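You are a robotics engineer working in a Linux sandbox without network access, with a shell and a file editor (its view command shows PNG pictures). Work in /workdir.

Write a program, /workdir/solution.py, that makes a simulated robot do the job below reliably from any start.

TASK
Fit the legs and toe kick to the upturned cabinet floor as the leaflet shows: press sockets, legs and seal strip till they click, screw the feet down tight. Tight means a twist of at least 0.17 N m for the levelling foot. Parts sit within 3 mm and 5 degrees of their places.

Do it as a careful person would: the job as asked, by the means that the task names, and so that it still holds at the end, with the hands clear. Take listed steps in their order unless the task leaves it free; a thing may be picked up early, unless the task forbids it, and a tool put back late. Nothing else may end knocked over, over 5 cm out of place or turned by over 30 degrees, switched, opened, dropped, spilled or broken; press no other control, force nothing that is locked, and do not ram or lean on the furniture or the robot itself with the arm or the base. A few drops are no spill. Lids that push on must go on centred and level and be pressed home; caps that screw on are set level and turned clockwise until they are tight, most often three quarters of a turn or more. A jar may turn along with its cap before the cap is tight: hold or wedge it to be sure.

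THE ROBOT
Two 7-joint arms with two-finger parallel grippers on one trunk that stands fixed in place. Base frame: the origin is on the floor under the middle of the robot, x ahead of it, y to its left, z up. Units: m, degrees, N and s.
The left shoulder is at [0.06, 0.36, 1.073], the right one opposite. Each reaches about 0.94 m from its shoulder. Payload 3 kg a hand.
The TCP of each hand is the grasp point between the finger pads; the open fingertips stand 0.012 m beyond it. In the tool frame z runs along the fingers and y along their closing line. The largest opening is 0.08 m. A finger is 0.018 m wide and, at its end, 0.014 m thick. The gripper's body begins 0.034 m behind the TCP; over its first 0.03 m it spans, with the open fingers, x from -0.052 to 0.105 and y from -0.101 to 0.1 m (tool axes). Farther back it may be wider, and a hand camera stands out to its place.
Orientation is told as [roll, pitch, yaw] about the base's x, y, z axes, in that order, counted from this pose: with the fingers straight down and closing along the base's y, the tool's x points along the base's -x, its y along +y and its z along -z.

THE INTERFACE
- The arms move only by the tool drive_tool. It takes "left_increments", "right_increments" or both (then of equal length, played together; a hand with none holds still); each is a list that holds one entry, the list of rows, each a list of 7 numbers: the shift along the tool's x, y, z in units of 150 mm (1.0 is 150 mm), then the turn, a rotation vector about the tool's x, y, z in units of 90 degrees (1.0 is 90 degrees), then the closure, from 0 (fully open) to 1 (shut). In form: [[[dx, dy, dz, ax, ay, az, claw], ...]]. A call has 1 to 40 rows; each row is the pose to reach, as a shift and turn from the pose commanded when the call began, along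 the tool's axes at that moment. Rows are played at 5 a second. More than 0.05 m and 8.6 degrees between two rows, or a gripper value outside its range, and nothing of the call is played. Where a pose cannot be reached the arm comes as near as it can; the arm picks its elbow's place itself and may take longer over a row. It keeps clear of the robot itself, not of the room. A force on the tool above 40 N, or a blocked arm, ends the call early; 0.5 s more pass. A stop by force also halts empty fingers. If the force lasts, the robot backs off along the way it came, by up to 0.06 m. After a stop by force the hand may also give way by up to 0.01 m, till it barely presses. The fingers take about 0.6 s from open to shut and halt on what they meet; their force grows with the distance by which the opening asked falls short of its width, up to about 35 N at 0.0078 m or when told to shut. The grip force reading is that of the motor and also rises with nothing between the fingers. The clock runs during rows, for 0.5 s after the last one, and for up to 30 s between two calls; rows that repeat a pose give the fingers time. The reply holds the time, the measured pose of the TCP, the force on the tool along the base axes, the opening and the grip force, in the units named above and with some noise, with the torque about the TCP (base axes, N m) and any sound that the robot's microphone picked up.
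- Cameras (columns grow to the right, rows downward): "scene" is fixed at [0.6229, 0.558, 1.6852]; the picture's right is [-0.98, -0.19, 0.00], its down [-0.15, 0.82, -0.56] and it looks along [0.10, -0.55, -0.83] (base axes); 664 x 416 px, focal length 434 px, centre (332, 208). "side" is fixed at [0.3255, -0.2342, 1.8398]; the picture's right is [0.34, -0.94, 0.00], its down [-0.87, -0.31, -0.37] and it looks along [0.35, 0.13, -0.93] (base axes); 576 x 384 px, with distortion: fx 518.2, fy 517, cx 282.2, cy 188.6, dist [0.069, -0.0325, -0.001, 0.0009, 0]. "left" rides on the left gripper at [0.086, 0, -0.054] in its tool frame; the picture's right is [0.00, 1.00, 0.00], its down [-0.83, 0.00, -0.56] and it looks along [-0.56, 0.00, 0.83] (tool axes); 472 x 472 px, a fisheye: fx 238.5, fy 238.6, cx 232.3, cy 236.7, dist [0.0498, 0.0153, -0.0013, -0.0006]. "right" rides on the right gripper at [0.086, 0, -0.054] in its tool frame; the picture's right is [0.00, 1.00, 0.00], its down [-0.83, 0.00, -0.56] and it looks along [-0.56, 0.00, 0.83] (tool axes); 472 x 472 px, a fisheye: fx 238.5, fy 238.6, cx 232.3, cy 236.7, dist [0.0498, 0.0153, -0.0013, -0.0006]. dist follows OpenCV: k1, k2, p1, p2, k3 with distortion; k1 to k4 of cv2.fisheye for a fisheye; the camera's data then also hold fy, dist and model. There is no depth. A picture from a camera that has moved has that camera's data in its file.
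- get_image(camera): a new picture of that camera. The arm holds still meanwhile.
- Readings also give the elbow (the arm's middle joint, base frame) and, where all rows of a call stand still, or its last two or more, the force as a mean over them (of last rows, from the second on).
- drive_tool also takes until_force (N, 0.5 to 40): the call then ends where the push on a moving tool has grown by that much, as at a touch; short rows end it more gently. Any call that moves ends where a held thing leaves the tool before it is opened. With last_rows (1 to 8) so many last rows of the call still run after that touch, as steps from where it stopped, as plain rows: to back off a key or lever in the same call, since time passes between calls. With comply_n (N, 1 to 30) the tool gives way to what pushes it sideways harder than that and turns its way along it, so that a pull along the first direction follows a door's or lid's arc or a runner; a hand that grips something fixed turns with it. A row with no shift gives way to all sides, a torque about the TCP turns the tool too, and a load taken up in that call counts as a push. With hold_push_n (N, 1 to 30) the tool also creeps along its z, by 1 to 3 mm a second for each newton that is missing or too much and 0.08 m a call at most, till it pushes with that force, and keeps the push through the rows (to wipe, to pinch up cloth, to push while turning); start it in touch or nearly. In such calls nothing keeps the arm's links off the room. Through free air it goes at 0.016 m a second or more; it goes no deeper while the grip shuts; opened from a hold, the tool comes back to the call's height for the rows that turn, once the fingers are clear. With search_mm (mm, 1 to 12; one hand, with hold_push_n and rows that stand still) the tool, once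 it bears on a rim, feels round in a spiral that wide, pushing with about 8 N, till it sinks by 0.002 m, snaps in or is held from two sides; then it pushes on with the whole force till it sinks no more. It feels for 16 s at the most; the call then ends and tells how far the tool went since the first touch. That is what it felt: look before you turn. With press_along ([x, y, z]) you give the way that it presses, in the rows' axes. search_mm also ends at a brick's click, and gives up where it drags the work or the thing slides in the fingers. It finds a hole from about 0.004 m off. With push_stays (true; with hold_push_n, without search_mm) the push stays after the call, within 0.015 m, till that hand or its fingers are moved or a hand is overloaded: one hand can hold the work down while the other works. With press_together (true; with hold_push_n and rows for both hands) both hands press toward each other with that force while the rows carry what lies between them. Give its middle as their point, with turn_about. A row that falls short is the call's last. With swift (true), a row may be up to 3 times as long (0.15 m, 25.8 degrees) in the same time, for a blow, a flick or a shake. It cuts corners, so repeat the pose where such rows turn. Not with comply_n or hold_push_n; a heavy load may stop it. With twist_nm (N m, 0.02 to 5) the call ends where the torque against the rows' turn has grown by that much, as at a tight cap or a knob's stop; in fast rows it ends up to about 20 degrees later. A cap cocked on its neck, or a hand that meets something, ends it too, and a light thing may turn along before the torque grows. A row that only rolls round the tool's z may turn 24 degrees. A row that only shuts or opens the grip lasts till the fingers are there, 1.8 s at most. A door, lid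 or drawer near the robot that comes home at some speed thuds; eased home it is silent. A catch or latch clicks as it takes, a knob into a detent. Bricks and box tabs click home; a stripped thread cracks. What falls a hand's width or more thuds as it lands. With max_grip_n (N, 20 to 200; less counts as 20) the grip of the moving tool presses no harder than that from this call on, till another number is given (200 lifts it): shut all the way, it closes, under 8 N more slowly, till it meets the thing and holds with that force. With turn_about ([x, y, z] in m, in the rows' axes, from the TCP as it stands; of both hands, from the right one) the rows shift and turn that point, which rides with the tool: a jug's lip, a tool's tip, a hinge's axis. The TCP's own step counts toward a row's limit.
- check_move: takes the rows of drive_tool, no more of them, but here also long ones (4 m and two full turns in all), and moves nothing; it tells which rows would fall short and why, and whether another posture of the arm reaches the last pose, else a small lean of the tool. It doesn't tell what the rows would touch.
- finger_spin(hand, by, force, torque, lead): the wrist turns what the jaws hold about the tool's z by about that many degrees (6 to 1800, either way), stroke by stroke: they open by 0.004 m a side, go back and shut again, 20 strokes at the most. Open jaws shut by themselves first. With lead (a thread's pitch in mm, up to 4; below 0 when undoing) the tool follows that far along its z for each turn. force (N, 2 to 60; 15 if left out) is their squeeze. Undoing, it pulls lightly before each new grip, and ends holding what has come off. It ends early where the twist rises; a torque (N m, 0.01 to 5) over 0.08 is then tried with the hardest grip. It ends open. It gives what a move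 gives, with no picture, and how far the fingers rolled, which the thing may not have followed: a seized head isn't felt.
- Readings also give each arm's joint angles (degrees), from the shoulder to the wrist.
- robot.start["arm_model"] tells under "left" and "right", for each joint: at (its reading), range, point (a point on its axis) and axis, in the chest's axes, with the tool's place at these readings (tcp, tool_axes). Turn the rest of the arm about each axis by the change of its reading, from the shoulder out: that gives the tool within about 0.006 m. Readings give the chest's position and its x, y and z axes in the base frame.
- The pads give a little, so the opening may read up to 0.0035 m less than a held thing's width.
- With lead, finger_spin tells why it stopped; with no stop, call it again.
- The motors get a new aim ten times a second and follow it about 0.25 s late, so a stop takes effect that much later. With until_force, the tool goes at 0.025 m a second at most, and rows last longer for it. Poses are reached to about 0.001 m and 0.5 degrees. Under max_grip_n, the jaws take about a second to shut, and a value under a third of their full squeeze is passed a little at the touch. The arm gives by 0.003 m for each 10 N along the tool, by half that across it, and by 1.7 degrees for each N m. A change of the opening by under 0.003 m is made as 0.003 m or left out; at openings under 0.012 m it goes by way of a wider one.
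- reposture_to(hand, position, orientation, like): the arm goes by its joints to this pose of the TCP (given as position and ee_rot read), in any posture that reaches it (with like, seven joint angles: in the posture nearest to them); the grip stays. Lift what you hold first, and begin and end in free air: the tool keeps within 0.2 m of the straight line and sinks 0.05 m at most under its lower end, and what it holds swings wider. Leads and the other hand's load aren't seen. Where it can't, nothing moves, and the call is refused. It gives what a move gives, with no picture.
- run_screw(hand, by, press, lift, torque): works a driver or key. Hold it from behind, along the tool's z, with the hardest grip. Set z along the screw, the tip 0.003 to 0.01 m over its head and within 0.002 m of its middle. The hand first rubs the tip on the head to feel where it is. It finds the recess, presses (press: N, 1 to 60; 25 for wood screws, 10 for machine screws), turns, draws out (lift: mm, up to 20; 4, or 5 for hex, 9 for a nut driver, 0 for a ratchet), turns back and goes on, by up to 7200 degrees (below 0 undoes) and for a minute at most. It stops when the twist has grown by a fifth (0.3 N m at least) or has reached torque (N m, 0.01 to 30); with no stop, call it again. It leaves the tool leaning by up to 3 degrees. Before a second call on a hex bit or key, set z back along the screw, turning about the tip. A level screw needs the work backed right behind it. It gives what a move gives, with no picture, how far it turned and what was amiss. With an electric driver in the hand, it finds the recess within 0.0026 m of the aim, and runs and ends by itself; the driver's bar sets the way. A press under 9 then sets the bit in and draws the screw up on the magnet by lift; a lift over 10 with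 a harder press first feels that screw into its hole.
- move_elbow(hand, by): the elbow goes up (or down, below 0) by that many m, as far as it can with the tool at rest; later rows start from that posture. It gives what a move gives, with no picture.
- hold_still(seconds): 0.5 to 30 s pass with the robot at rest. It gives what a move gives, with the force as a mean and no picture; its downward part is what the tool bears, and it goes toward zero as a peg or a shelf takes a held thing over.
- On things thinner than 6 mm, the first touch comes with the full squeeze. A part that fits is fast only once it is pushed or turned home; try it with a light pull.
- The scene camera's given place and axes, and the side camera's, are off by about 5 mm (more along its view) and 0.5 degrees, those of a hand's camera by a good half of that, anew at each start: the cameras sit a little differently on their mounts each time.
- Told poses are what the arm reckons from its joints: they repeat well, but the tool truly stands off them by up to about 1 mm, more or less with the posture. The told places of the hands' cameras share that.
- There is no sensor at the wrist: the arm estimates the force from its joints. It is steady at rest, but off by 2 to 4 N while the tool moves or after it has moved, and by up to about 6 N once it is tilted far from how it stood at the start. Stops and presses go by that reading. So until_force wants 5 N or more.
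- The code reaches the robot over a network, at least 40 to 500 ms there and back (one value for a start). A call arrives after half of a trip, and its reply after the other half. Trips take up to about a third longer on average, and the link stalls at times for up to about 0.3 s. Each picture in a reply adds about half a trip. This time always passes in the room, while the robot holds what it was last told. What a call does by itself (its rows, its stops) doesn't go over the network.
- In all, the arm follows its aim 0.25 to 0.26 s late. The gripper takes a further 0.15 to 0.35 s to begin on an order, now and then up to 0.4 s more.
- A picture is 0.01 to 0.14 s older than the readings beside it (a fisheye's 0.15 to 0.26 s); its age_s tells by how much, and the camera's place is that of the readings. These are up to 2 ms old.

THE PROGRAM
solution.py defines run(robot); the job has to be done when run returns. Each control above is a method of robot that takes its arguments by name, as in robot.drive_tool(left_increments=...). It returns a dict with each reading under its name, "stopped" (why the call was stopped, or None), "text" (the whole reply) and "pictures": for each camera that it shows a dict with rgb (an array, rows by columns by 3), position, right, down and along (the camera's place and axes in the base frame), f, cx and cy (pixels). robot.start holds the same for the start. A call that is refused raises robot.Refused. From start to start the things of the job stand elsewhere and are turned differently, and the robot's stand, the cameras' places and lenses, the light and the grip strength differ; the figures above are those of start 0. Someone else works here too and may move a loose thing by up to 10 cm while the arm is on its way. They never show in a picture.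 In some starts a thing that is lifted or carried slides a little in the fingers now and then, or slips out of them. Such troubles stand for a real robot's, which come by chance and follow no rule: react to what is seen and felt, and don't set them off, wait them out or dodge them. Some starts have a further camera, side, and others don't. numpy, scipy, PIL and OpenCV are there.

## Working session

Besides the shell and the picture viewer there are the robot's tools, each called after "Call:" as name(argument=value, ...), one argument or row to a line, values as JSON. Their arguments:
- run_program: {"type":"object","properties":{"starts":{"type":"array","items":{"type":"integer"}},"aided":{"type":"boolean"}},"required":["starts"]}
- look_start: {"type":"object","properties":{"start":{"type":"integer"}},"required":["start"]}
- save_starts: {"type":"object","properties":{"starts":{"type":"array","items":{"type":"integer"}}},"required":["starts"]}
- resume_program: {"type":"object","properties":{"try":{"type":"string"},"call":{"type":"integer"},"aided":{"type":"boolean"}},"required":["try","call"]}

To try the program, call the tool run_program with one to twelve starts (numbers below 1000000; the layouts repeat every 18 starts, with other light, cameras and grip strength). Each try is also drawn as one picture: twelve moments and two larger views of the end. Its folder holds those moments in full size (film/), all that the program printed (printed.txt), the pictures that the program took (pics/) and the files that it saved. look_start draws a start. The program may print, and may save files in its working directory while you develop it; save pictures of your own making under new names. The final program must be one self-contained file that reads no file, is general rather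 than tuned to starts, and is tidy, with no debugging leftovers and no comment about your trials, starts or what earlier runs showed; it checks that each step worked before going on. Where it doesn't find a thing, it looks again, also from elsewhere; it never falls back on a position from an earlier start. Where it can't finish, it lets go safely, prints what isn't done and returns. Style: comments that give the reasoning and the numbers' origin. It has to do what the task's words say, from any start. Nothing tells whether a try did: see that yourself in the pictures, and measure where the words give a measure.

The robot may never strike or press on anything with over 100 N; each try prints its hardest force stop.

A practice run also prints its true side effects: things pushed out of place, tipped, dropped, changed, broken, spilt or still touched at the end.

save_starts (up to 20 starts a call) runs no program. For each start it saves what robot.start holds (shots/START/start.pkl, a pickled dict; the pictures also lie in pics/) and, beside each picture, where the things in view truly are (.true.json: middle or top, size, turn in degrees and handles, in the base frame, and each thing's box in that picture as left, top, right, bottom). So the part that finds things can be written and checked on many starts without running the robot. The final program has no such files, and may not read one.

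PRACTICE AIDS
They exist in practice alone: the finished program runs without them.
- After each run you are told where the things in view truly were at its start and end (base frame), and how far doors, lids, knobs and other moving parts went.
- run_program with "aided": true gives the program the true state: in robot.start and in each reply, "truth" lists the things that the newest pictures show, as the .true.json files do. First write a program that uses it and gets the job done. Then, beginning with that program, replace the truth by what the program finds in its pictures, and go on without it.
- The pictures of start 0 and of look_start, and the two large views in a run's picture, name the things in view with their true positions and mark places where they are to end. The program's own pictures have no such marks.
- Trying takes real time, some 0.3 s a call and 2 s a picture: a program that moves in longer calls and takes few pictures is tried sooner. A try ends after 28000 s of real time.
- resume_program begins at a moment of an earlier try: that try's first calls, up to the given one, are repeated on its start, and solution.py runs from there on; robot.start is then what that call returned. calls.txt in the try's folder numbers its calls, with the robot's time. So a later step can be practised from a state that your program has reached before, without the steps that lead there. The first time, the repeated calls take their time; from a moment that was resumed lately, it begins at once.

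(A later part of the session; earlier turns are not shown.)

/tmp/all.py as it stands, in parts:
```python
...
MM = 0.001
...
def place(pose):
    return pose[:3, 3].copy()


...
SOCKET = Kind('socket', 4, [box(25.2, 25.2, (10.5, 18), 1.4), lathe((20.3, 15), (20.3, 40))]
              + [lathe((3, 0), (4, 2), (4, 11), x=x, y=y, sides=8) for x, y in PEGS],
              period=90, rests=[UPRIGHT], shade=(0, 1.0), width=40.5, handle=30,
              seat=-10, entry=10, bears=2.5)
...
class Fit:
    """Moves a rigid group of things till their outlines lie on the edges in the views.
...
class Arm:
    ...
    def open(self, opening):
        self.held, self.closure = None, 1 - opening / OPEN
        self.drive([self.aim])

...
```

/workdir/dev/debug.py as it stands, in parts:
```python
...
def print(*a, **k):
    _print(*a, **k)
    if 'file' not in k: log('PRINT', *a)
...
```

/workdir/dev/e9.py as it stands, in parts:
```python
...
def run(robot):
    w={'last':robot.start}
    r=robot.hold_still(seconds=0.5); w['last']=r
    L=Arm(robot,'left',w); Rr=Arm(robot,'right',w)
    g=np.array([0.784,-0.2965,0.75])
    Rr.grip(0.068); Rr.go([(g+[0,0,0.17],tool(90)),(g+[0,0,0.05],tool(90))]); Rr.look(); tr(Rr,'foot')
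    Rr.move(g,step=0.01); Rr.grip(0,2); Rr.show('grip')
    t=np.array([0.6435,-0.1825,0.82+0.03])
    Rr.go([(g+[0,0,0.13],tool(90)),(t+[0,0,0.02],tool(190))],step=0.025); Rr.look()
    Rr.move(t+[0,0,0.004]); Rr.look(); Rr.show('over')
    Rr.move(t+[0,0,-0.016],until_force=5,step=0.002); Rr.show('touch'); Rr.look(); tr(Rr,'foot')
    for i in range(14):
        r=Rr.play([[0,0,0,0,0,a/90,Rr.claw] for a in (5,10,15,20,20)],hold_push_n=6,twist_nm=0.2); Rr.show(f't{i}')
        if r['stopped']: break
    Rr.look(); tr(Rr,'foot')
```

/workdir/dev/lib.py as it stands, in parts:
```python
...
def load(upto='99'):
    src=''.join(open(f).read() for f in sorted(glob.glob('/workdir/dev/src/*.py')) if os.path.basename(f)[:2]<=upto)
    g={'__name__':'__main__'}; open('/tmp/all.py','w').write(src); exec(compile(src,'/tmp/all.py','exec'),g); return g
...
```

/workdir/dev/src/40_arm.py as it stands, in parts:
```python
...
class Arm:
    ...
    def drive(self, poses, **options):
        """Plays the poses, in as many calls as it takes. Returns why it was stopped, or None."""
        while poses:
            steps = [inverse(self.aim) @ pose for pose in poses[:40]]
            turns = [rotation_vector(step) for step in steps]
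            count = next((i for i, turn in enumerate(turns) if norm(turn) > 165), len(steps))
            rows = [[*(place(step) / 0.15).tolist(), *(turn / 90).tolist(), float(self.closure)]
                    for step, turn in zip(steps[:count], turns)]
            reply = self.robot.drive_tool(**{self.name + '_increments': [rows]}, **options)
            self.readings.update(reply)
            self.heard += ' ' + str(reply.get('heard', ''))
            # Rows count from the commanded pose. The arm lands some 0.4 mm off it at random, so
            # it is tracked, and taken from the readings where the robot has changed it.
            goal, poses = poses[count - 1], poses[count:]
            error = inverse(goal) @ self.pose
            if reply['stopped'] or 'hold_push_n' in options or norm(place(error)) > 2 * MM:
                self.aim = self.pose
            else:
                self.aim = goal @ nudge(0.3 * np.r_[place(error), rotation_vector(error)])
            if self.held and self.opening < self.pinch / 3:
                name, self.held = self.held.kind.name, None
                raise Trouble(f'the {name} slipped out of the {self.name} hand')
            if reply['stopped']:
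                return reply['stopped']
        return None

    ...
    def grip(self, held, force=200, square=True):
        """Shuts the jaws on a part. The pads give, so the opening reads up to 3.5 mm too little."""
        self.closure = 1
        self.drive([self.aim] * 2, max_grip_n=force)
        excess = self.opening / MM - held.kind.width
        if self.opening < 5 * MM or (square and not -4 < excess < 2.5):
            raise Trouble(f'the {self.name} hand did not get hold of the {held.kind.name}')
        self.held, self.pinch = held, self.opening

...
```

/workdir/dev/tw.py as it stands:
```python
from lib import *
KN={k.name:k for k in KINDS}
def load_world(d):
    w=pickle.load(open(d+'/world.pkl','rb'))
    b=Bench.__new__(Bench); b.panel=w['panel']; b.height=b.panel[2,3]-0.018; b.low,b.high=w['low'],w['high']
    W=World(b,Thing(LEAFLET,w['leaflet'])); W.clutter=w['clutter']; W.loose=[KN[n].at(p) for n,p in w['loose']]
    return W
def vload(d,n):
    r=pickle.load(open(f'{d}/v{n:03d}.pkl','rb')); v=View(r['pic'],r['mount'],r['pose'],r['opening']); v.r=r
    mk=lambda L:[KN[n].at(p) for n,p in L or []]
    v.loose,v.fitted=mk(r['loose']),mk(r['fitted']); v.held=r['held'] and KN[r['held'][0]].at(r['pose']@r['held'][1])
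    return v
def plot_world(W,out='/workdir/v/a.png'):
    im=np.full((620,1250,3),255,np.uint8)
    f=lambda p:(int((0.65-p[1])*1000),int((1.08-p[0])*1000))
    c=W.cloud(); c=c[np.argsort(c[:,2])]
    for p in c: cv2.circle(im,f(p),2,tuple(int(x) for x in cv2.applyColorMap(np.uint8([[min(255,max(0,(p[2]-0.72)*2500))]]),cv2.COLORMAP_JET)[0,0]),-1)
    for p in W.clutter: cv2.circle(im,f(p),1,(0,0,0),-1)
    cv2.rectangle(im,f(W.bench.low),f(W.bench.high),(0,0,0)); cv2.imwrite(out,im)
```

View /workdir/v/a.png

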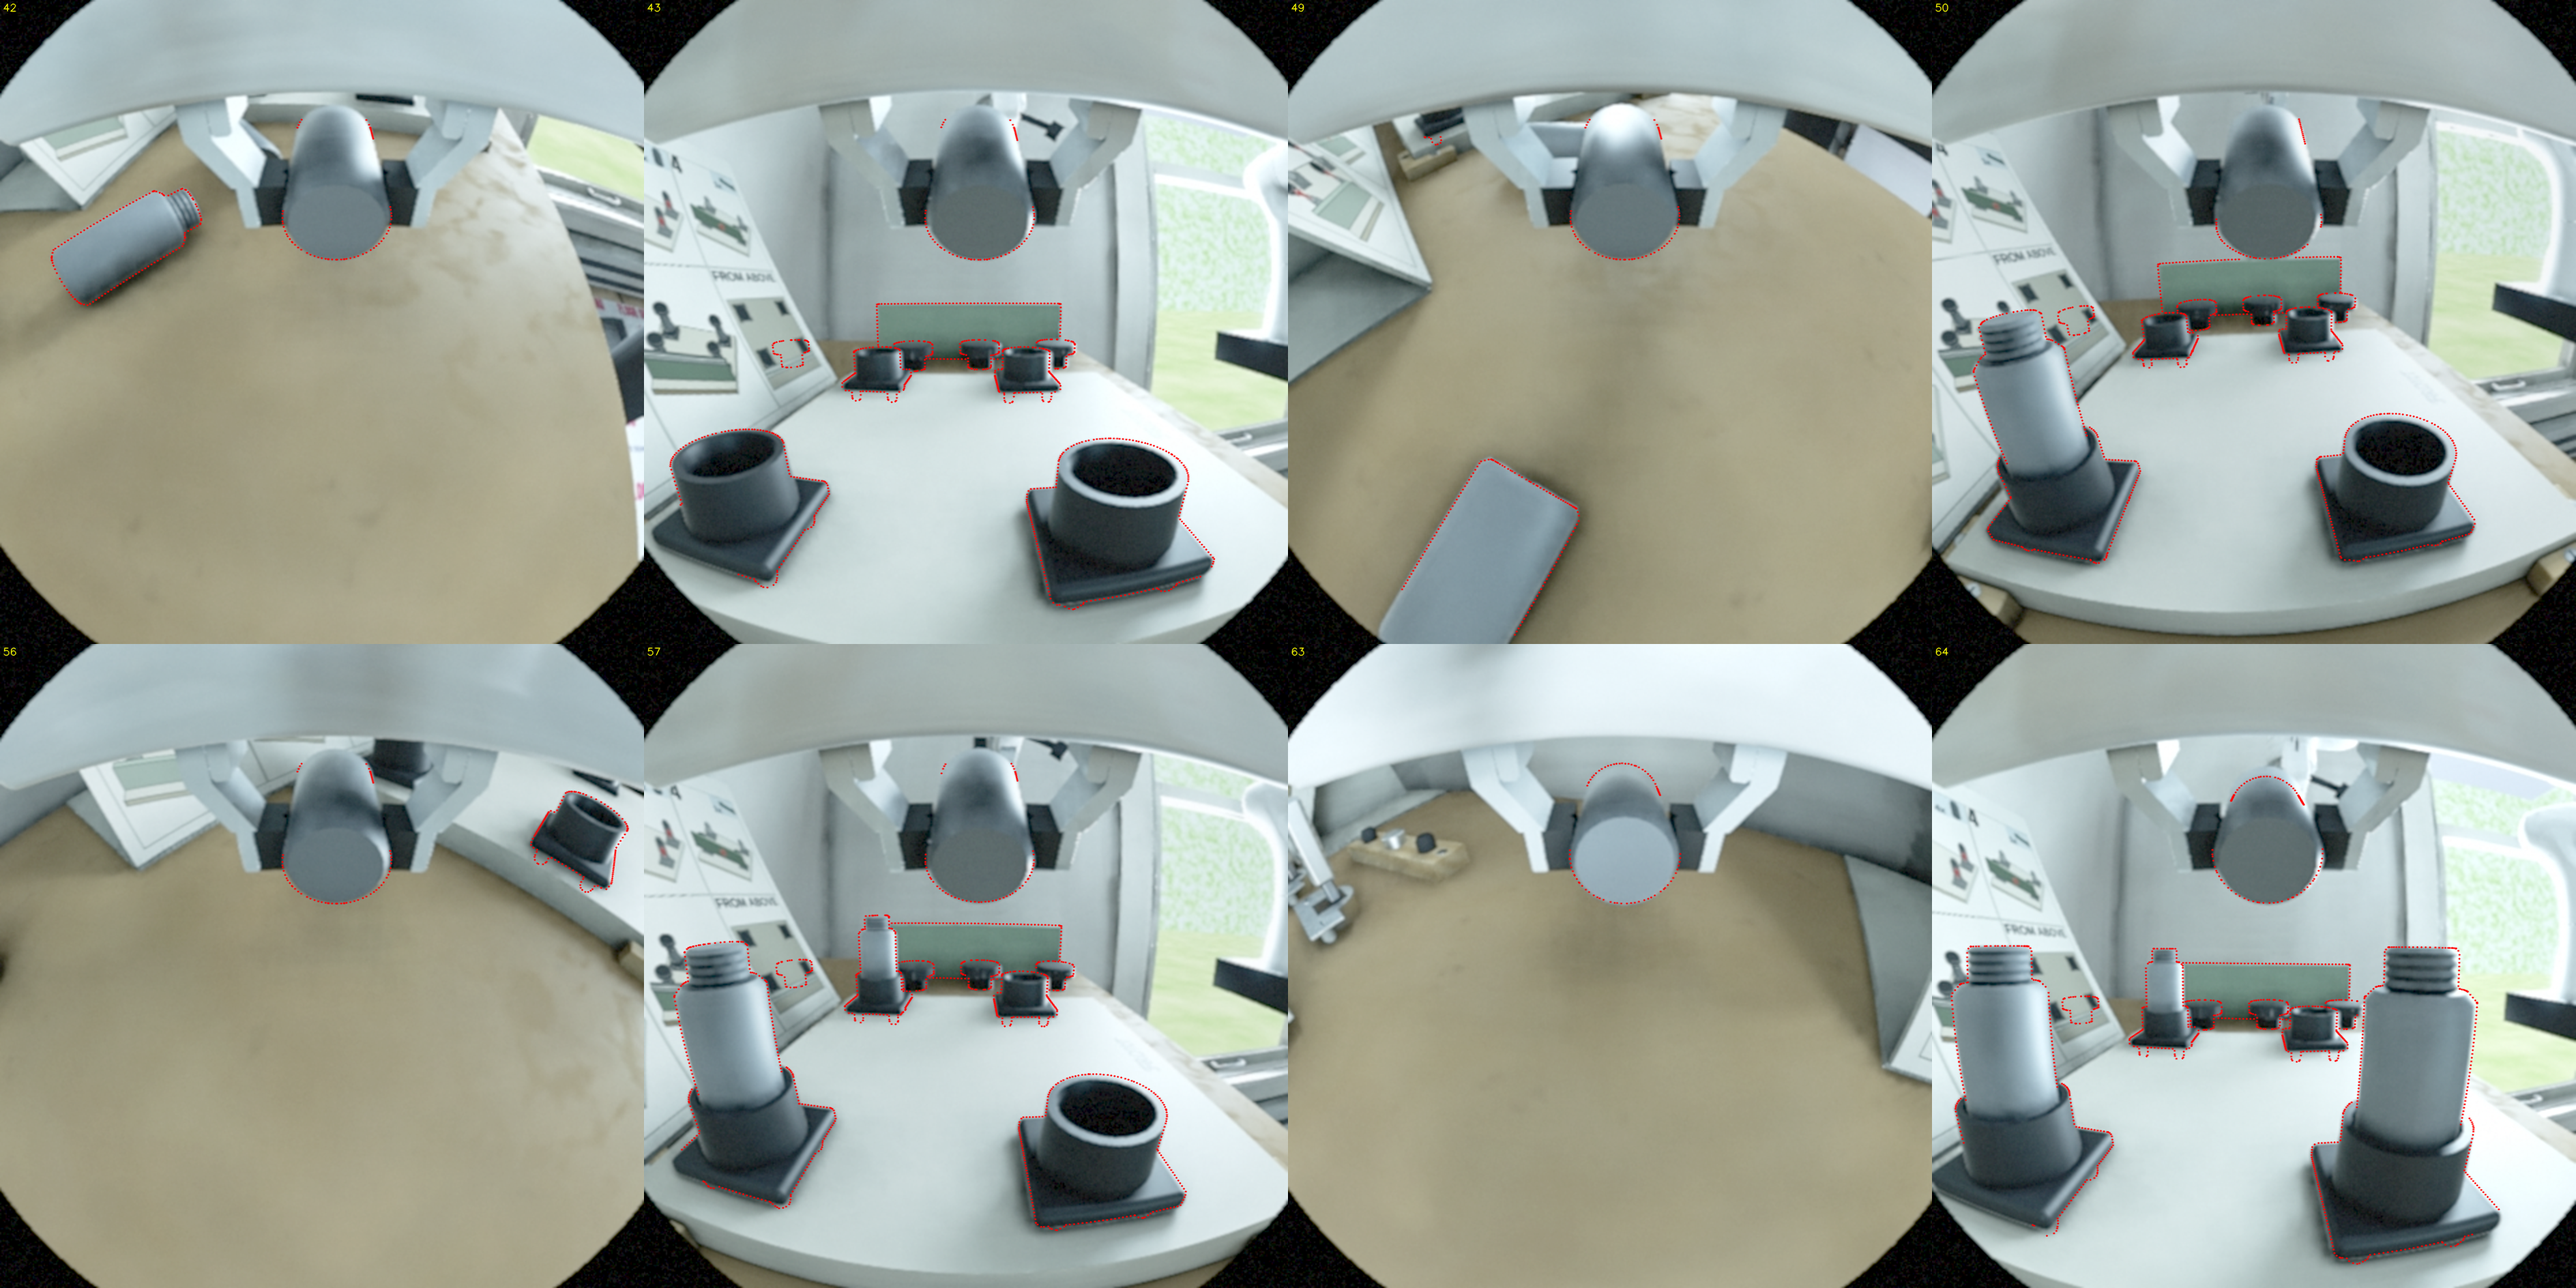

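```bash
cd /workdir/dev; ./L 025_start4 330 900 | grep -v "fit check_hold\|choose_grasp list\|> check_hold" | cut -c1-170 | head -70; 
```

```text
[ 332  565.0] > check_fitted right leg 3
[ 333  565.0]   fit sight_seat [68] 7 step [ 0.39 -0.18  0.1   0.    0.    0.02] spread [0.2  0.2  0.27 0.   0.   0.08] seen 0.49 sup 0.90
[ 333  565.0]   fit check_fitted [68] 1 step [ 0.02  0.01 -0.35 -0.2  -0.03  0.  ] spread [0.39 0.43 0.78 0.7  0.47 0.  ] seen 0.62 sup 0.83
[ 333  565.0] ADVANCE toe kick None
[ 333  565.0] < choose_grasp Grasp(right toe kick [ 694.6  -402.99  760.4 ] [ 695.25 -378.19  787.15] lean [0. 0.] yaw -1.5 cost 1) 0.2s 
[ 333  565.0] > take Grasp(right toe kick [ 694.6  -402.99  760.4 ] [ 695.25 -378.19  787.15] lean [0. 0.] yaw -1.5 cost 1)
[ 342  578.0] < check_hold None 0.1s [-0.21  0.62 66.53] axis [-0.   -0.01 -1.  ]
[ 342  578.0] ADVANCE toe kick None
[ 342  578.0] > install right None [605.79 -86.57 804.94] lean [ 0.04 -0.59] yaw 90.2 0
[ 342  578.0] > set_on right None [605.79 -86.57 804.94] lean [ 0.04 -0.59] yaw 90.2
[ 346  584.6] < check_hold None 2.5s [ 0.83  3.2  62.04] axis [ 0.   -0.04 -1.  ]
[ 346  584.6]   fit sight_seat [71] 8 step [ 0.12 -0.1   0.21  0.    0.    0.11] spread [0.18 0.14 0.28 0.   0.   0.06] seen 0.29 sup 0.91
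[ 348  588.5] < check_hold None 2.5s [ 0.21  0.68 67.19] axis [ 0.01 -0.02 -1.  ]
[ 348  588.5]   fit sight_seat [72] 8 step [-0.2   0.6   0.11  0.    0.   -0.09] spread [0.18 0.12 0.26 0.   0.   0.06] seen 0.29 sup 0.87
[ 350  592.5] < check_hold None 2.4s [-0.03  4.08 60.68] axis [ 0.02 -0.05 -1.  ]
[ 350  592.5]   fit sight_seat [73] 8 step [ 0.04 -0.05 -0.08  0.    0.   -0.05] spread [0.19 0.16 0.27 0.   0.   0.06] seen 0.28 sup 0.90
[ 352  596.3] < check_hold None 2.5s [-0.08  6.34 56.02] axis [ 0.03 -0.08 -1.  ]
[ 352  596.3]   fit sight_seat [74] 8 step [ 0.16 -0.36  0.05  0.    0.    0.02] spread [0.19 0.14 0.27 0.   0.   0.06] seen 0.27 sup 0.88
[ 355  611.4] < set_on [607.95 -84.52 794.77] lean [-1.82 -4.45] yaw 89.8 10.7s z 804.8
[ 355  611.4] PRINT Trouble: the toe kick does not slide down the legs.
[ 355  611.4] > back_off
[ 356  612.7] ADVANCE toe kick None
[ 356  612.7] > install right None [607.95 -84.52 794.72] lean [-1.82 -4.45] yaw 89.8 0
[ 356  612.7] > set_on right None [607.95 -84.52 794.72] lean [-1.82 -4.45] yaw 89.8
[ 358  614.9] < check_hold None 2.4s [-3.39  1.71 65.89] axis [ 0.07 -0.02 -1.  ]
[ 358  614.9]   fit sight_seat [75] 8 step [-1.04 -0.12  0.07  0.    0.    0.03] spread [0.18 0.13 0.26 0.   0.   0.06] seen 0.27 sup 0.87
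[ 360  618.7] < check_hold None 2.5s [-3.41  1.19 65.98] axis [ 0.07 -0.02 -1.  ]
[ 360  618.7]   fit sight_seat [76] 8 step [ 0.32 -0.01 -0.16  0.    0.   -0.01] spread [0.18 0.16 0.26 0.   0.   0.06] seen 0.30 sup 0.87
[ 362  634.5] < set_on [604.97 -85.28 804.3 ] lean [-3.87 -1.26] yaw 89.8 5.3s z 804.7
[ 364  637.3] > check_fitted right toe kick None
[ 365  637.3]   fit sight_seat [77] 8 step [ 0.62  1.9  -0.2   0.    0.   -0.43] spread [0.16 0.15 0.26 0.   0.   0.06] seen 0.40 sup 0.89
[ 365  637.3]   fit check_fitted [77] 1 step [-0.11 -0.21 -2.66  0.11  1.8  -0.27] spread [0.31 0.42 0.63 0.32 0.38 0.07] seen 0.62 sup 0.81
[ 365  637.3] PRINT The toe kick does not sit right.
[ 365  637.3] < install None 5.5s 
[ 365  637.3] ADVANCE foot 0
[ 375  651.1] < choose_grasp Grasp(right foot [ 679.58 -322.76  736.4 ] [ 679.35 -322.99  750.14] lean [ 3.54 -3.54] yaw 45.0 cost 32) 1.8s 
[ 375  651.1] > take Grasp(right foot [ 679.58 -322.76  736.4 ] [ 679.35 -322.99  750.14] lean [ 3.54 -3.54] yaw 45.0 cost 32)
[ 377  658.8] PRINT Trouble: the foot is not where it was.
[ 377  658.8] > back_off
[ 379  661.3] ADVANCE foot 0
[ 387  671.3] < choose_grasp Grasp(right foot [ 679.64 -322.52  736.4 ] [ 679.41 -322.75  750.14] lean [ 3.54 -3.54] yaw 45.0 cost 32) 1.7s 
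[ 387  671.3] > take Grasp(right foot [ 679.64 -322.52  736.4 ] [ 679.41 -322.75  750.14] lean [ 3.54 -3.54] yaw 45.0 cost 32)
[ 394  683.4] < check_hold None 0.0s [ 1.7  -0.73 29.54] axis [-0.09 -0.   -1.  ]
[ 394  683.4] ADVANCE foot 0
[ 394  683.4] > install right 0 [773.71   8.59 837.97] lean [ 5.12 -0.06] yaw 89.6 135
[ 394  683.4] > set_on right 0 [773.71   8.59 837.97] lean [ 5.12 -0.06] yaw 89.6
[ 397  688.0] < check_hold None 0.0s [ 2.63 -0.71 29.81] axis [-0.1  0.  -1. ]
[ 397  688.0]   fit sight_seat [87] 9 step [-0.   -1.05  0.17  0.    0.    0.01] spread [0.1  0.19 0.22 0.   0.   0.1 ] seen 0.30 sup 0.84
[ 398  691.3] < set_on [773.76   8.25 838.5 ] lean [ 5.48 -0.02] yaw 89.6 0.4s z 847.5
[ 398  691.3] > screw_down right 0 [773.76   8.25 838.5 ] lean [ 5.48 -0.02] yaw 89.6 135
[ 518  922.3] > check_fitted right foot 0
[ 519  922.3]   fit sight_seat [88] 9 step [0.12 0.93 0.53 0.   0.   0.02] spread [0.12 0.17 0.27 0.   0.   0.09] seen 0.26 sup 0.88
[ 519  922.3]   fit check_fitted [88] 1 step [ 0.06  0.02 -0.81  0.17  0.16  0.  ] spread [0.32 0.35 0.35 0.65 0.63 0.  ] seen 0.93 sup 0.90
[ 519  922.3] ADVANCE foot 1
[ 519  922.3] < choose_grasp Grasp(right foot [ 765.61 -311.92  736.4 ] [ 765.61 -311.92  750.15] lean [0. 0.] yaw 45.0 cost 9) 0.3s 
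[ 519  922.3] > take Grasp(right foot [ 765.61 -311.92  736.4 ] [ 765.61 -311.92  750.15] lean [0. 0.] yaw 45.0 cost 9)
[ 527  934.2] < check_hold None 0.0s [ 0.06 -0.68 29.74] axis [-0.  0. -1.]
[ 527  934.2] ADVANCE foot 1
[ 527  934.2] > install right 1 [ 773.32 -181.22  838.14] lean [-0.02  0.14] yaw 164.6 255
[ 527  934.2] > set_on right 1 [ 773.32 -181.22  838.14] lean [-0.02  0.14] yaw 164.6
[ 533  943.4] < check_hold None 0.0s [ 0.63 -0.11 29.85] axis [-0.  0. -1.]
[ 533  943.4]   fit sight_seat [91] 10 step [-0.26 -0.26 -0.    0.    0.   -0.04] spread [0.27 0.16 0.24 0.   0.   0.09] seen 0.30 sup 0.83
[ 534  946.3] < set_on [ 772.63 -180.77  838.25] lean [-0.05  0.07] yaw 164.7 0.4s z 847.1
[ 534  946.3] > screw_down right 1 [ 772.63 -180.77  838.25] lean [-0.05  0.07] yaw 164.7 255
[ 618 1110.2] > check_fitted right foot 1
[ 619 1110.2]   fit sight_seat [92] 10 step [ 0.48 -0.24  0.14  0.    0.    0.1 ] spread [0.17 0.21 0.25 0.   0.   0.08] seen 0.44 sup 0.90
[ 619 1110.2]   fit check_fitted [92] 1 step [ 0.07  0.23 -1.56 -0.47  0.01  0.  ] spread [0.28 0.38 0.41 0.64 0.7  0.  ] seen 1.00 sup 0.92
[ 619 1110.2] ADVANCE foot 2
[ 619 1110.2] < choose_grasp Grasp(right foot [ 580.35 -322.68  736.4 ] [ 580.35 -322.68  750.15] lean [0. 0.] yaw 45.0 cost 9) 0.2s 
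[ 619 1110.2] > take Grasp(right foot [ 580.35 -322.68  736.4 ] [ 580.35 -322.68  750.15] lean [0. 0.] yaw 45.0 cost 9)
```

```bash
cd /workdir/dev; W=190 ./C 025_start4 534 619 | sed 's/hold_push_n/hp/; s/twist_nm/tw/; s/ J \[.*sw -\?[0-9]*//; s/max_grip_n/mg/' | cut -c1-175 | awk 'NR<=24 || NR>=68'; W=300 ./C 025_start4 575 618 | grep -i stop | sed 's/.*STOP//' ; W=190 ./C 025_start4 830 860 | sed 's/ J \[.*sw -\?[0-9]*//' | cut -c1-175
```

```text
[ 534 946.3] . r 13 {'until_force': 6} [ 772.6 -180.6 847.1] [0.2, -0.1, 164.6] F [-2.2, -0.7, 1.1] T [0.04, -0.09, 0.14] o 0.049 49.6 STOP  9 (rig
[ 534 946.3] < set_on [ 772.63 -180.77 838.25] lean [-0.05 0.07] yaw 164.7 0.4s z 847.1
[ 534 946.3] > screw_down right 1 [ 772.63 -180.77 838.25] lean [-0.05 0.07] yaw 164.7 255
[ 535 950.6] . r 12 {'hp': 5, 'tw': 0.5} [ 772.5 -180.6 846.3] [0.2, -0.1, 74.7] F [0.1, -1.2, 4.0] T [0.12, 0.19, 0.16] o 0.049 49.0 
[ 536 953.6] . r 12 {'hp': 5, 'tw': 0.5} [ 773.2 -180.3 845.5] [0.3, -0.1, -14.9] F [-6.6, -0.6, 4.0] T [-0.25, -0.18, 0.12] o 0.049 49.2 J [ 24 50 -14 78 13 53 22] Ey -0.26 s
[ 537 956.7] . r 10 {'hp': 5, 'tw': 0.5} [ 773.3 -180.4 844.9] [0.2, -0.2, -90.4] F [-5.1, -0.2, 6.5] T [-0.03, 0.0, 0.06] o 0.049 48.9
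[ 538 958.4] . r 1 [ 773.2 -180.3 844.9] [0.2, -0.3, -90.4] F [-0.6, 0.1, -0.7] T [0.03, -0.11, 0.03] o 0.0638 0.1 
[ 539 959.5] . r move_elbow {'hand': 'right', 'by': 0.3} [ 773.3 -180.5 845.1] [0.2, -0.3, -90.4] F [-1.1, -0.3, 0.8] T [0.06, -0.14, 0.04] o 0.0638 0.0 J [ 30 51 -21 78 20 54
[ 540 961.3] . r 6 [ 773.6 -182.4 841.5] [0.0, 0.1, -71.6] F [0.1, -0.6, -1.8] T [0.15, -0.11, 0.02] o 0.0638 0.0 
[ 541 963.2] . r 6 [ 773.1 -180.8 844.2] [0.0, 0.0, -49.3] F [-0.4, -1.0, -2.0] T [0.23, -0.12, 0.2] o 0.0638 0.0 
[ 542 965.0] . r 6 [ 773. -180.7 844.4] [-0.1, 0.0, -26.8] F [1.5, -0.6, -0.1] T [0.22, 0.13, 0.18] o 0.0638 0.0 
[ 543 966.9] . r 6 [ 773.5 -181. 845.4] [-0.2, 0.0, -4.2] F [-2.7, -1.0, 0.5] T [0.11, -0.3, 0.16] o 0.0638 0.0 
[ 544 969.0] . r 6 [ 773.1 -180.9 844.5] [0.1, 0.2, 18.3] F [-1.9, 0.1, -0.9] T [0.03, -0.29, 0.25] o 0.0638 0.0 
[ 545 970.8] . r 6 [ 773.2 -180.7 844.7] [0.0, -0.2, 41.0] F [-0.4, -0.5, -1.1] T [0.08, -0.04, 0.11] o 0.0638 0.1 
[ 546 972.8] . r 6 [ 773.2 -181.2 844.7] [-0.1, 0.0, 63.2] F [0.2, 0.4, -0.3] T [0.02, -0.06, -0.04] o 0.0638 0.1 
[ 547 974.7] . r 6 [ 773.2 -180.7 844.6] [-0.2, 0.1, 85.8] F [-0.3, 0.0, -1.5] T [0.01, -0.01, 0.25] o 0.0638 0.0 
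[ 548 976.5] . r 6 [ 773.2 -180.8 844.5] [-0.2, 0.2, 108.4] F [0.7, 1.1, -1.2] T [-0.04, 0.2, 0.13] o 0.0638 0.0 
[ 549 978.4] . r 6 [ 773.4 -181.1 845.2] [0.3, -0.1, 130.9] F [-1.3, 0.7, -1.0] T [0.08, -0.2, 0.33] o 0.0638 0.2 
[ 550 979.6] . r move_elbow {'hand': 'right', 'by': 0.3} [ 773. -180.7 844.9] [0.2, -0.1, 130.8] F [0.7, 0.4, -0.6] T [0.06, 0.07, 0.34] o 0.0638 0.0 
[ 551 981.5] . r 6 [ 773.3 -180.6 844.8] [0.3, 0.1, 153.3] F [-1.0, -0.6, -0.2] T [-0.04, -0.06, 0.19] o 0.0638 0.0 
[ 552 983.0] . r 4 [ 773.7 -180.3 845.2] [0.0, -0.2, 164.8] F [-0.4, -0.3, 0.3] T [0.01, -0.17, 0.07] o 0.0638 0.0 
[ 553 985.0] . r 2 {'mg': 20} [ 773.7 -180.5 845.3] [-0.1, -0.2, 164.7] F [-0.8, -0.4, 0.2] T [0.02, -0.2, 0.08] o 0.0498 17.8 
[ 554 988.5] . r 12 {'hp': 5, 'tw': 0.5} [ 772.9 -181.1 844.7] [-0.3, -0.2, 74.7] F [-0.5, 0.3, 4.3] T [0.12, -0.14, 0.15] o 0.0498 17.8
[ 555 991.6] . r 12 {'hp': 5, 'tw': 0.5} [ 772.8 -180.8 843.9] [-0.1, -0.1, -15.5] F [-0.3, -1.2, 5.1] T [-0.01, 0.12, 0.27] o 0.0498 17.7 J [ 26 50 -16 78 15 54 22] Ey -0.25 
[ 599 1076.8] . r 6 [ 773. -180.2 835.5] [-0.1, -0.1, -71.5] F [0.2, -0.1, 0.7] T [0.09, -0.12, 0.18] o 0.0635 0.0 
[ 600 1078.6] . r 6 [ 773.2 -181.6 838.6] [0.2, -0.1, -49.2] F [-1.2, -0.1, -0.4] T [0.09, -0.18, 0.18] o 0.0635 0.0 
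[ 601 1080.5] . r 6 [ 772.7 -180.9 838.7] [0.1, -0.2, -26.9] F [0.8, -0.4, 1.2] T [0.25, 0.11, 0.24] o 0.0635 0.0 
[ 602 1082.4] . r 6 [ 773.1 -181.3 839. ] [0.0, -0.2, -4.2] F [-0.4, -0.4, -0.3] T [0.02, -0.13, 0.34] o 0.0635 0.0 
[ 603 1084.2] . r 6 [ 773. -180.9 839.2] [-0.1, -0.2, 18.2] F [2.1, 0.1, -2.1] T [0.04, 0.02, 0.26] o 0.0635 0.1 
[ 604 1086.1] . r 6 [ 773.4 -181.6 838.5] [0.2, 0.0, 41.3] F [-0.2, -1.5, -2.9] T [0.12, 0.0, 0.25] o 0.0635 0.1 
[ 605 1088.0] . r 6 [ 773.2 -180. 839.2] [0.1, 0.1, 63.5] F [-0.4, -1.1, -1.7] T [0.17, -0.19, 0.16] o 0.0635 0.0 
[ 606 1089.8] . r 6 [ 773.7 -181.1 839. ] [0.2, -0.2, 85.7] F [-1.1, -1.3, 0.0] T [0.11, -0.16, 0.1] o 0.0635 0.0 
[ 607 1091.7] . r 6 [ 773.4 -180.9 838.8] [0.1, -0.1, 108.6] F [-1.6, -0.7, -0.2] T [0.18, -0.16, 0.11] o 0.0635 0.0 
[ 608 1092.9] . r move_elbow {'hand': 'right', 'by': 0.3} [ 773.4 -181. 839. ] [0.1, -0.1, 108.4] F [-0.8, -0.8, -1.0] T [0.06, -0.18, 0.18] o 0.0635 0.0 J [ 4 50 14 78 -13 53
[ 609 1094.9] . r 6 [ 773.1 -180.9 839.3] [0.0, 0.1, 130.9] F [0.3, 1.6, 0.0] T [-0.12, 0.21, 0.1] o 0.0635 0.1 
[ 610 1096.8] . r 6 [ 773.1 -180.8 838.5] [-0.2, -0.1, 153.4] F [0.4, 0.7, -0.8] T [-0.08, -0.04, 0.25] o 0.0635 0.2 
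[ 611 1097.9] . r move_elbow {'hand': 'right', 'by': 0.3} [ 773. -180.5 838.6] [-0.2, -0.2, 153.3] F [-0.6, 0.1, -0.6] T [0.08, -0.15, 0.24] o 0.0635 0.1 J [ 5 50 12 78 -12 53
[ 612 1099.4] . r 4 [ 773. -180.8 838.3] [0.1, 0.2, 164.3] F [-0.1, 0.7, -1.5] T [0.01, -0.18, 0.17] o 0.0635 0.0 
[ 613 1101.5] . r 2 {'mg': 20} [ 773. -180.8 838.5] [0.1, 0.2, 164.3] F [0.0, 0.5, -1.4] T [0.02, -0.17, 0.16] o 0.0494 18.2 
[ 614 1104.1] . r 12 {'hp': 5, 'tw': 0.5} [ 773.2 -181.5 837.6] [-0.2, 0.1, 99.9] F [-0.1, 0.4, 0.1] T [-0.04, 0.05, 0.03] o 0.0498 18.8
[ 615 1106.0] . r 6 [ 772.9 -181.4 837.7] [-0.1, 0.1, 89.0] F [0.4, -0.5, -1.9] T [0.06, -0.09, 0.51] o 0.0494 17.5 
[ 616 1107.3] . r 1 [ 772.9 -181.4 837.8] [-0.2, 0.1, 88.0] F [0.3, -0.4, -1.6] T [0.08, -0.05, 0.15] o 0.0642 0.0 
[ 617 1108.5] . r 1 [ 772.9 -181.4 837.8] [-0.2, 0.1, 88.0] F [0.3, -0.4, -1.5] T [0.08, -0.06, 0.15] o 0.0783 0.0 
[ 618 1110.2] . r 5 [ 773.6 -181.4 898. ] [-0.2, 0.1, 88.0] F [-0.7, -1.1, -1.8] T [0.27, -0.23, 0.08] o 0.0783 0.0 
[ 618 1110.2] > check_fitted right foot 1
[ 619 1110.2] look 92 right
[ 619 1110.2] fit sight_seat [92] 10 step [ 0.48 -0.24 0.14 0. 0. 0.1 ] spread [0.17 0.21 0.25 0. 0. 0.08] seen 0.44 sup 0.90
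[ 619 1110.2] fit check_fitted [92] 1 step [ 0.07 0.23 -1.56 -0.47 0.01 0. ] spread [0.28 0.38 0.41 0.64 0.7 0. ] seen 1.00 sup 0.92
[ 619 1110.2] ADVANCE foot 2
[ 619 1110.2] > choose_grasp list function 2
[ 619 1110.2] < choose_grasp Grasp(right foot [ 580.35 -322.68 736.4 ] [ 580.35 -322.68 750.15] lean [0. 0.] yaw 45.0 cost 9) 0.2s 
[ 619 1110.2] > take Grasp(right foot [ 580.35 -322.68 736.4 ] [ 580.35 -322.68 750.15] lean [0. 0.] yaw 45.0 cost 9)
  10 (right hand): the torque grew by the amount asked; the commanded pose is now the measured on
[ 830 1514.4] look 103 right
[ 830 1514.4] fit sight_seat [103] 12 step [ 0.22 0.42 -0.29 0. 0. -0.05] spread [0.22 0.18 0.22 0. 0. 0.08] seen 0.45 sup 0.81
[ 830 1514.4] fit check_fitted [103] 1 step [ 0.24 -0.05 -1.11 0.25 0.18 0. ] spread [0.3 0.4 0.44 0.72 0.72 0. ] seen 1.00 sup 0.88
[ 830 1514.4] ADVANCE seal strip None
[ 830 1514.4] > choose_grasp list function None
[ 830 1514.4] < choose_grasp Grasp(right seal strip [ 666.41 -490.85 730.9 ] [ 666.41 -490.85 734.4 ] lean [0. 0.] yaw 8.4 cost 11) 0.2s 
[ 830 1514.4] > take Grasp(right seal strip [ 666.41 -490.85 730.9 ] [ 666.41 -490.85 734.4 ] lean [0. 0.] yaw 8.4 cost 11)
[ 831 1517.0] . r 6 [ 653.6 -323.9 882.4] [-0.2, -0.4, 55.8] F [-0.7, 1.4, -1.0] T [-0.12, 0.04, 0.16] o 0.0464 0.0 
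[ 832 1518.9] . r 6 [ 664.3 -467.5 867.6] [0.2, 0.0, 15.1] F [-2.1, -0.2, -0.1] T [0.14, -0.17, 0.11] o 0.0346 0.0 
[ 833 1520.1] . r 3 [ 666.9 -490.7 864. ] [0.1, 0.0, 8.6] F [0.1, -0.3, -0.6] T [0.09, 0.04, 0.0] o 0.0346 0.1 
[ 834 1520.1] look 104 right
[ 835 1521.9] . r 4 [ 666.8 -491.3 778.7] [0.0, 0.0, 8.6] F [-2.5, -0.5, -0.9] T [0.03, -0.33, 0.24] o 0.0346 0.1 
[ 836 1524.4] . r 9 {'until_force': 7} [ 666.5 -491.2 734.4] [0.0, 0.0, 8.6] F [-0.4, -0.3, 1.5] T [0.23, 0.07, 0.23] o 0.0346 0.0 
[ 837 1525.9] . r 2 {'max_grip_n': 200} [ 666.5 -491.1 734.6] [0.0, 0.0, 8.1] F [-0.6, 0.6, 3.0] T [0.09, 0.48, 0.17] o 0.0198 48.7 
[ 838 1527.4] . r 4 [ 665.9 -491. 769.3] [0.0, 0.0, 8.1] F [0.1, 1.0, -1.5] T [-0.08, 0.18, 0.03] o 0.0198 48.7 
[ 838 1527.4] > check_hold right
[ 839 1527.4] look 105 right
[ 839 1527.4] fit check_hold [105] 1 step [-0. -0.13 -0.2 -0. 0.24 -0.23] spread [0.5 0.12 0.22 0.3 0.21 0.09] seen 0.30 sup 1.00
[ 839 1527.4] < check_hold None 0.0s [ 0.06 -0.13 13.8 ] axis [-0. -0. -1.]
[ 839 1527.4] ADVANCE seal strip None
[ 839 1527.4] > install right None [606.15 -84.84 821.7 ] lean [ 0.24 -0.01] yaw 89.5 0
[ 839 1527.4] > set_on right None [606.15 -84.84 821.7 ] lean [ 0.24 -0.01] yaw 89.5
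[ 840 1529.8] . r 6 [ 655.7 -423.7 889.9] [-0.2, 0.0, 21.8] F [-1.6, -1.4, -1.1] T [0.31, -0.26, -0.05] o 0.0198 48.9 
[ 841 1531.7] . r 6 [ 625.6 -219.8 888.7] [0.4, -0.2, 62.3] F [-1.8, -1.5, 0.2] T [0.32, -0.2, 0.29] o 0.0198 49.7 
[ 842 1533.7] . r 7 [606.1 -84.8 843.5] [0.1, -0.3, 89.3] F [0.1, -0.6, 1.9] T [0.19, 0.05, 0.17] o 0.0198 49.4 
[ 843 1533.7] look 106 right
[ 843 1533.7] > check_hold right View
[ 843 1533.7] fit check_hold [106] 1 step [-0. -0.62 -0.09 0. -0.06 -0.08] spread [0.5 0.11 0.21 0.3 0.2 0.08] seen 0.33 sup 0.99
[ 843 1533.7] < check_hold None 0.0s [ 0.04 -0.75 13.71] axis [-0. -0. -1.]
[ 843 1533.7] fit sight_seat [106] 13 step [-0.16 -0.58 -0.01 0. 0. 0.05] spread [0.11 0.08 0.14 0. 0. 0.06] seen 0.15 sup 0.80
[ 844 1537.3] . r 12 {'until_force': 6} [606.2 -85.1 823.6] [0.0, 0.0, 89.6] F [-1.1, 0.8, 5.9] T [-0.09, 0.08, 0.25] o 0.0198 49.2 
[ 844 1537.3] < set_on [605.37 -85.42 821.6 ] lean [ 0.18 -0.01] yaw 89.5 0.6s z 823.6
[ 844 1537.3] > press_home right [605.37 -85.42 821.6 ] lean [ 0.18 -0.01] yaw 89.5
[ 845 1540.0] . r 10 {'hold_push_n': 30} [605.9 -84.4 822.6] [-0.5, -0.1, 89.8] F [-2.9, 0.3, 30.2] T [-0.22, 0.28, 0.29] o 0.0198 48.7 {'heard': 'sn
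[ 846 1541.7] . r 5 {'hold_push_n': 2} [606.1 -84.4 822.7] [-0.1, -0.1, 89.8] F [-0.5, 3.6, 0.4] T [-0.04, 0.03, 0.33] o 0.0198 48.9 
[ 847 1542.9] . r 1 [606.1 -85.3 821.7] [-0.1, -0.1, 89.8] F [-1.1, -0.3, 0.3] T [0.03, -0.04, 0.25] o 0.0338 0.1 
[ 848 1544.4] . r 4 [605.8 -85.4 882.6] [-0.1, -0.1, 89.8] F [1.3, 0.0, -1.5] T [-0.1, 0.19, 0.1] o 0.0338 0.0 
[ 848 1544.4] > check_fitted right seal strip None
[ 849 1544.4] look 107 right
[ 849 1544.4] fit sight_seat [107] 13 step [ 0.22 0.55 -0.7 0. 0. -0.03] spread [0.1 0.09 0.16 0. 0. 0.05] seen 0.30 sup 0.85
[ 849 1544.4] fit check_fitted [107] 1 step [ 0. 0.11 3.93 -0.12 0.31 0.31] spread [0.5 0.25 0.8 0.85 0.53 0.06] seen 0.93 sup 0.90
[ 849 1544.4] PRINT The seal strip does not sit right.
[ 850 1546.8] . r 6 [ 620.3 -233.5 945.3] [0.1, -0.4, 51.2] F [0.1, -0.5, -2.1] T [0.11, -0.03, 0.17] o 0.0338 0.1 
[ 851 1548.6] . r 6 [ 634.1 -381.3 1009.3] [-0.3, -0.2, 12.4] F [-1.2, 0.8, 0.2] T [-0.02, 0.09, 0.09] o 0.0338 0.1 
[ 852 1550.1] . r 4 [ 639.3 -429.6 1029.8] [0.0, -0.1, 0.0] F [-1.1, -0.2, -0.2] T [-0.02, 0.06, 0.09] o 0.0338 0.1 
[ 852 1550.1] END cpu 90.36355535999999
```

```bash
cd /workdir/dev; cat lib.py | head -40; cat > t17.py <<'EOF'
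from tw import *
d=glob.glob('../runs/'+sys.argv[1]+'*')[0]
for f in sorted(glob.glob(d+'/v*.pkl')):
    n=int(f[-7:-4]); r=pickle.load(open(f,'rb'))
    if r['held']:
        v=vload(d,n); T=r['pose']; k=v.held.kind
        out=[]
        for w in ((5,4,3,2,1.2,.8),(1.5,1.2,.8)):
            fit=Fit([v],[v.held],[.5*MM,1*MM,.3*MM,.3,.4,2 if k is SOCKET else .3],T,windows=w)
            out.append(f'{fit.step*[1e3,1e3,1e3,1,1,1]} seen {fit.seen:.2f} sup {fit.support:.2f}')
        print(n,r['name'][0],k.name[:4],place(r['held'][1])*1000,r['held'][1][:3,2],out[1], '|', out[0][-4:])
EOF
python3 t17.py 025 | sed 's/  */ /g'
```

```text
import glob,pickle,os,sys
def load(upto='99'):
    src=''.join(open(f).read() for f in sorted(glob.glob('/workdir/dev/src/*.py')) if os.path.basename(f)[:2]<=upto)
    g={'__name__':'__main__'}; open('/tmp/all.py','w').write(src); exec(compile(src,'/tmp/all.py','exec'),g); return g
globals().update({k:v for k,v in load(os.environ.get('UPTO','99')).items() if not k.startswith('__')})
np.set_printoptions(precision=2,suppress=True,linewidth=170)
def oldview(f,mount=np.zeros(6)):
    pic,p,R,o,t=pickle.load(open(f,'rb')); T=shift(p); T[:3,:3]=R
    return View(pic,mount,T,o)
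NAMES={'leg socket':SOCKET,'cabinet leg':LEG,'levelling foot':FOOT,'toe kick board':BOARD,'floor seal strip':STRIP}
def from_truth(t):
    k=NAMES.get(t['name'])
    if k is None: return None
    x,y,z=t['centre']
    return k.resting(0,x,y,t['yaw'],0.72)
def draw(view,things,scale=2,others=(),crop=None,gamma=0.6,colour=(0,0,255)):
    im=cv2.resize((255*(view.rgb[...,::-1]/255.)**gamma).astype(np.uint8),None,fx=scale,fy=scale,interpolation=cv2.INTER_CUBIC)
    P=[]
    for t in things:
        p,o=t.outline(view.eye,max(norm(t.centre-view.eye)/240*2.5,0.0005)); p=p[view.shows(p,[x for x in (*things,*others) if x is not t])]
        for u in view.pixels(p): cv2.circle(im,tuple(np.round(((u+0.5)*scale-0.5)*16).astype(int)),12,colour,-1,cv2.LINE_AA,4); P.append(u)
    if crop and P:
        c=((np.min(P,0)+np.max(P,0))/2*scale).astype(int)
        im=cv2.getRectSubPix(im,(crop,crop),tuple(c.astype(float)))
    return cv2.rotate(im,cv2.ROTATE_180)
def montage(ims,cols,out='/workdir/v/a.png'):
    ims=list(ims)
    while len(ims)%cols: ims.append(ims[0]*0)
    cv2.imwrite(out,np.vstack([np.hstack(ims[i:i+cols]) for i in range(0,len(ims),cols)]))
def label(im,text):
    im=np.ascontiguousarray(im); cv2.putText(im,text,(4,16),0,0.5,(0,255,255),1,cv2.LINE_AA); return im
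import json
NOM=np.eye(4); NOM[:3,:3]=np.array([[0,1,0],[-0.8253,0,-0.5648],[-0.5648,0,0.8253]]).T; NOM[:3,3]=[0.086,0,-0.054]
def pngview(f,mount,opening):
    pic=json.load(open(f[:-4]+'.json')); pic['rgb']=cv2.imread(f)[...,::-1].copy()
    C=shift(pic['position']); C[:3,:3]=np.array([pic['right'],pic['down'],pic['along']]).T
    return View(pic,mount,C@inverse(NOM),opening)
20 l sock [ 2.61 0. 33.64] [-0.09 0. -1. ] [ 0.17 -0.16 0.18 -0.1 -0.07 0.05] seen 0.57 sup 0.86 | 0.84
21 l sock [ 2.55 0.12 33.71] [-0.09 -0. -1. ] [-0.04 -0.23 0.52 0. 0.28 0.02] seen 0.57 sup 0.94 | 0.92
24 r sock [ 0. 0. 33.75] [ 0. 0. -1.] [-0.03 0.02 -0.51 0.01 -0.13 0.3 ] seen 0.58 sup 0.97 | 0.96
25 r sock [-0.06 -0.63 33.27] [ 0. -0. -1.] [ 0.03 0.71 -0.07 -0.01 0.09 -0.1 ] seen 0.58 sup 0.93 | 0.93
28 l sock [ 0. -0. 33.75] [ 0. 0. -1.] [ 0.63 -0.68 0.41 -0.03 0.25 1.6 ] seen 0.58 sup 0.73 | 0.70
29 l sock [ 0.5 0.36 34.17] [-0. -0. -1.] [-0.18 -0.62 0.4 -0. 0.19 0.35] seen 0.56 sup 0.71 | 0.72
32 r sock [ 0. 0. 33.75] [ 0. 0. -1.] [-0.72 -0.01 -0.29 0.03 -0.09 -0.09] seen 0.57 sup 0.97 | 0.97
33 r sock [-0.76 -0.58 33.39] [ 0. 0. -1.] [ 0.13 0.58 -0.02 -0.02 0.09 -0.12] seen 0.59 sup 0.98 | 0.98
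42 l leg [16. 0. 3.75] [-1. -0. -0.] [-0.1 0.04 -0.02 -0. -0.02 0.08] seen 0.41 sup 0.75 | 0.75
43 l leg [16.1 0.39 3.73] [-1. -0.01 -0. ] [-0.19 -0.23 -0.08 -0. 0.02 -0.03] seen 0.41 sup 0.63 | 0.64
45 r leg [ 8.51 -0. 52.01] [-0.17 0. -0.98] [ 0.2 0.38 0.3 0.1 0.02 -0.01] seen 0.56 sup 0.80 | 0.79
46 r leg [ 8.64 -0.47 52.15] [-0.17 -0. -0.98] [ 0.52 0.53 0.57 0.04 0.06 -0. ] seen 0.59 sup 0.86 | 0.86
49 l leg [16. 0. 3.75] [-1. -0. -0.] [-0.48 0.23 -0.08 -0. 0.07 -0.15] seen 0.41 sup 0.69 | 0.72
50 l leg [14.46 -0.26 7.42] [-0.98 0.05 -0.17] [-0.27 -0.59 -0.06 0.03 0.03 -0.12] seen 0.30 sup 0.70 | 0.72
52 r leg [ 0. -0. 52.75] [ 0. -0. -1.] [-0.8 0.41 -0.34 0.06 -0.34 0. ] seen 0.53 sup 0.84 | 0.84
53 r leg [-0.9 -0.59 52.59] [ 0.01 0. -1. ] [-0.01 0.71 -0.15 0.05 -0.02 0. ] seen 0.53 sup 0.66 | 0.66
56 l leg [16. 0. 3.75] [-1. 0. -0.] [-0.44 -0.04 -0.19 -0. -0.04 0.08] seen 0.41 sup 0.63 | 0.66
57 l leg [15.42 0.41 3.59] [-1. -0.01 -0. ] [-0.06 -0.25 -0. 0. 0.09 -0.13] seen 0.38 sup 0.75 | 0.73
59 r leg [ 0. -0. 52.75] [ 0. -0. -1.] [-0.22 0.23 -0.12 0.05 -0.1 0. ] seen 0.54 sup 0.73 | 0.75
60 r leg [ 0.15 -0.77 52.72] [-0. 0. -1.] [-0.1 0.83 -0.26 0.13 -0.08 -0. ] seen 0.54 sup 0.86 | 0.86
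63 l leg [15.76 0. 0.97] [-0.98 0. 0.17] [ 0.21 0.09 0.16 0. 0. -0. ] seen 0.50 sup 0.48 | 0.45
64 l leg [14.8 0.47 -0.05] [-0.96 -0.01 0.29] [ 0.12 -0.66 0.06 0.02 0.06 0.04] seen 0.61 sup 0.59 | 0.56
66 r leg [ 0. -0. 52.75] [ 0. -0. -1.] [-0.03 -0.3 0.06 -0.24 0.02 -0. ] seen 0.55 sup 0.63 | 0.65
67 r leg [-0.77 -0.65 54.99] [-0.03 0. -1. ] [ 0.3 0.65 0.06 -0.01 0.18 -0. ] seen 0.58 sup 0.78 | 0.79
70 r toe [ 0. 0. 66.75] [ 0. 0. -1.] [ 0.37 0.15 -0.23 -0.58 -0.01 0.13] seen 0.40 sup 0.79 | 0.79
71 r toe [-0.21 0.62 66.53] [-0. -0.01 -1. ] [ 0.96 0.14 0.42 -0.28 -0.8 -0.04] seen 0.40 sup 0.72 | 0.49
72 r toe [ 0.83 3.2 62.04] [ 0. -0.04 -1. ] [ 0.08 0.2 0.89 -0.04 -1.82 -0.55] seen 0.41 sup 0.57 | 0.57
73 r toe [ 0.21 0.68 67.19] [ 0.01 -0.02 -1. ] [ 0.04 0.76 0.05 0.01 -0.15 0.11] seen 0.40 sup 0.72 | 0.57
74 r toe [-0.03 4.08 60.68] [ 0.02 -0.05 -1. ] [ 0.21 0.58 0.69 0.06 -1.4 -0.77] seen 0.41 sup 0.53 | 0.52
75 r toe [-0.08 6.34 56.02] [ 0.03 -0.08 -1. ] [-0.56 1.23 0.04 0.02 -0.26 0.29] seen 0.39 sup 0.36 | 0.42
76 r toe [-3.39 1.71 65.89] [ 0.07 -0.02 -1. ] [-0.21 0.42 0.12 0.17 -0.16 0.1 ] seen 0.43 sup 0.77 | 0.76
86 r foot [ 2.27 -0. 29.65] [-0.09 -0. -1. ] [ 0.02 0.01 -0.4 0.03 -0.52 0. ] seen 0.66 sup 0.87 | 0.86
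87 r foot [ 1.7 -0.73 29.54] [-0.09 -0. -1. ] [ 0.55 0.77 -0.23 0.08 -0.45 -0. ] seen 0.66 sup 0.86 | 0.88
90 r foot [-0. 0. 29.75] [ 0. 0. -1.] [ 0.62 0.05 -0.45 -0.02 -0.44 -0. ] seen 0.65 sup 0.86 | 0.87
91 r foot [ 0.06 -0.68 29.74] [-0. 0. -1.] [ 0.53 0.53 -0.46 0.07 -0.43 0. ] seen 0.65 sup 0.94 | 0.94
94 r foot [-0. 0. 29.75] [ 0. 0. -1.] [ 1.22 0.02 -0.09 0.02 -0.25 -0. ] seen 0.65 sup 0.91 | 0.90
95 r foot [ 0.84 -0.9 30.06] [-0.01 0. -1. ] [ 0.23 0.49 -0.27 -0.1 -0.25 0. ] seen 0.65 sup 0.70 | 0.65
98 r foot [-14.88 -0.16 23.49] [ 0.73 0. -0.68] [ 0.18 0.06 -0.33 -0.02 -0.02 -0.01] seen 0.75 sup 0.81 | 0.86
100 r foot [ 0. 0. 29.75] [ 0. -0. -1.] [ 0.6 0.13 -0.38 0.04 -0.45 -0. ] seen 0.65 sup 0.87 | 0.88
101 r foot [-0.18 -0.66 29.76] [-0. 0. -1.] [ 0.44 0.34 -0.28 -0.01 -0.2 -0. ] seen 0.64 sup 0.77 | 0.78
102 r foot [ 1.36 0.31 30.16] [-0.01 0. -1. ] [-0.54 -0.44 -0.75 0.06 -0.69 -0. ] seen 0.66 sup 0.86 | 0.87
105 r seal [ 0. -0. 14.] [ 0. 0. -1.] [-0. 0.06 -0.21 -0. 0.18 -0.2 ] seen 0.31 sup 1.00 | 1.00
106 r seal [ 0.06 -0.13 13.8 ] [-0. -0. -1.] [-0. 0.21 -0.06 -0. -0.12 0.04] seen 0.32 sup 0.98 | 0.99
```

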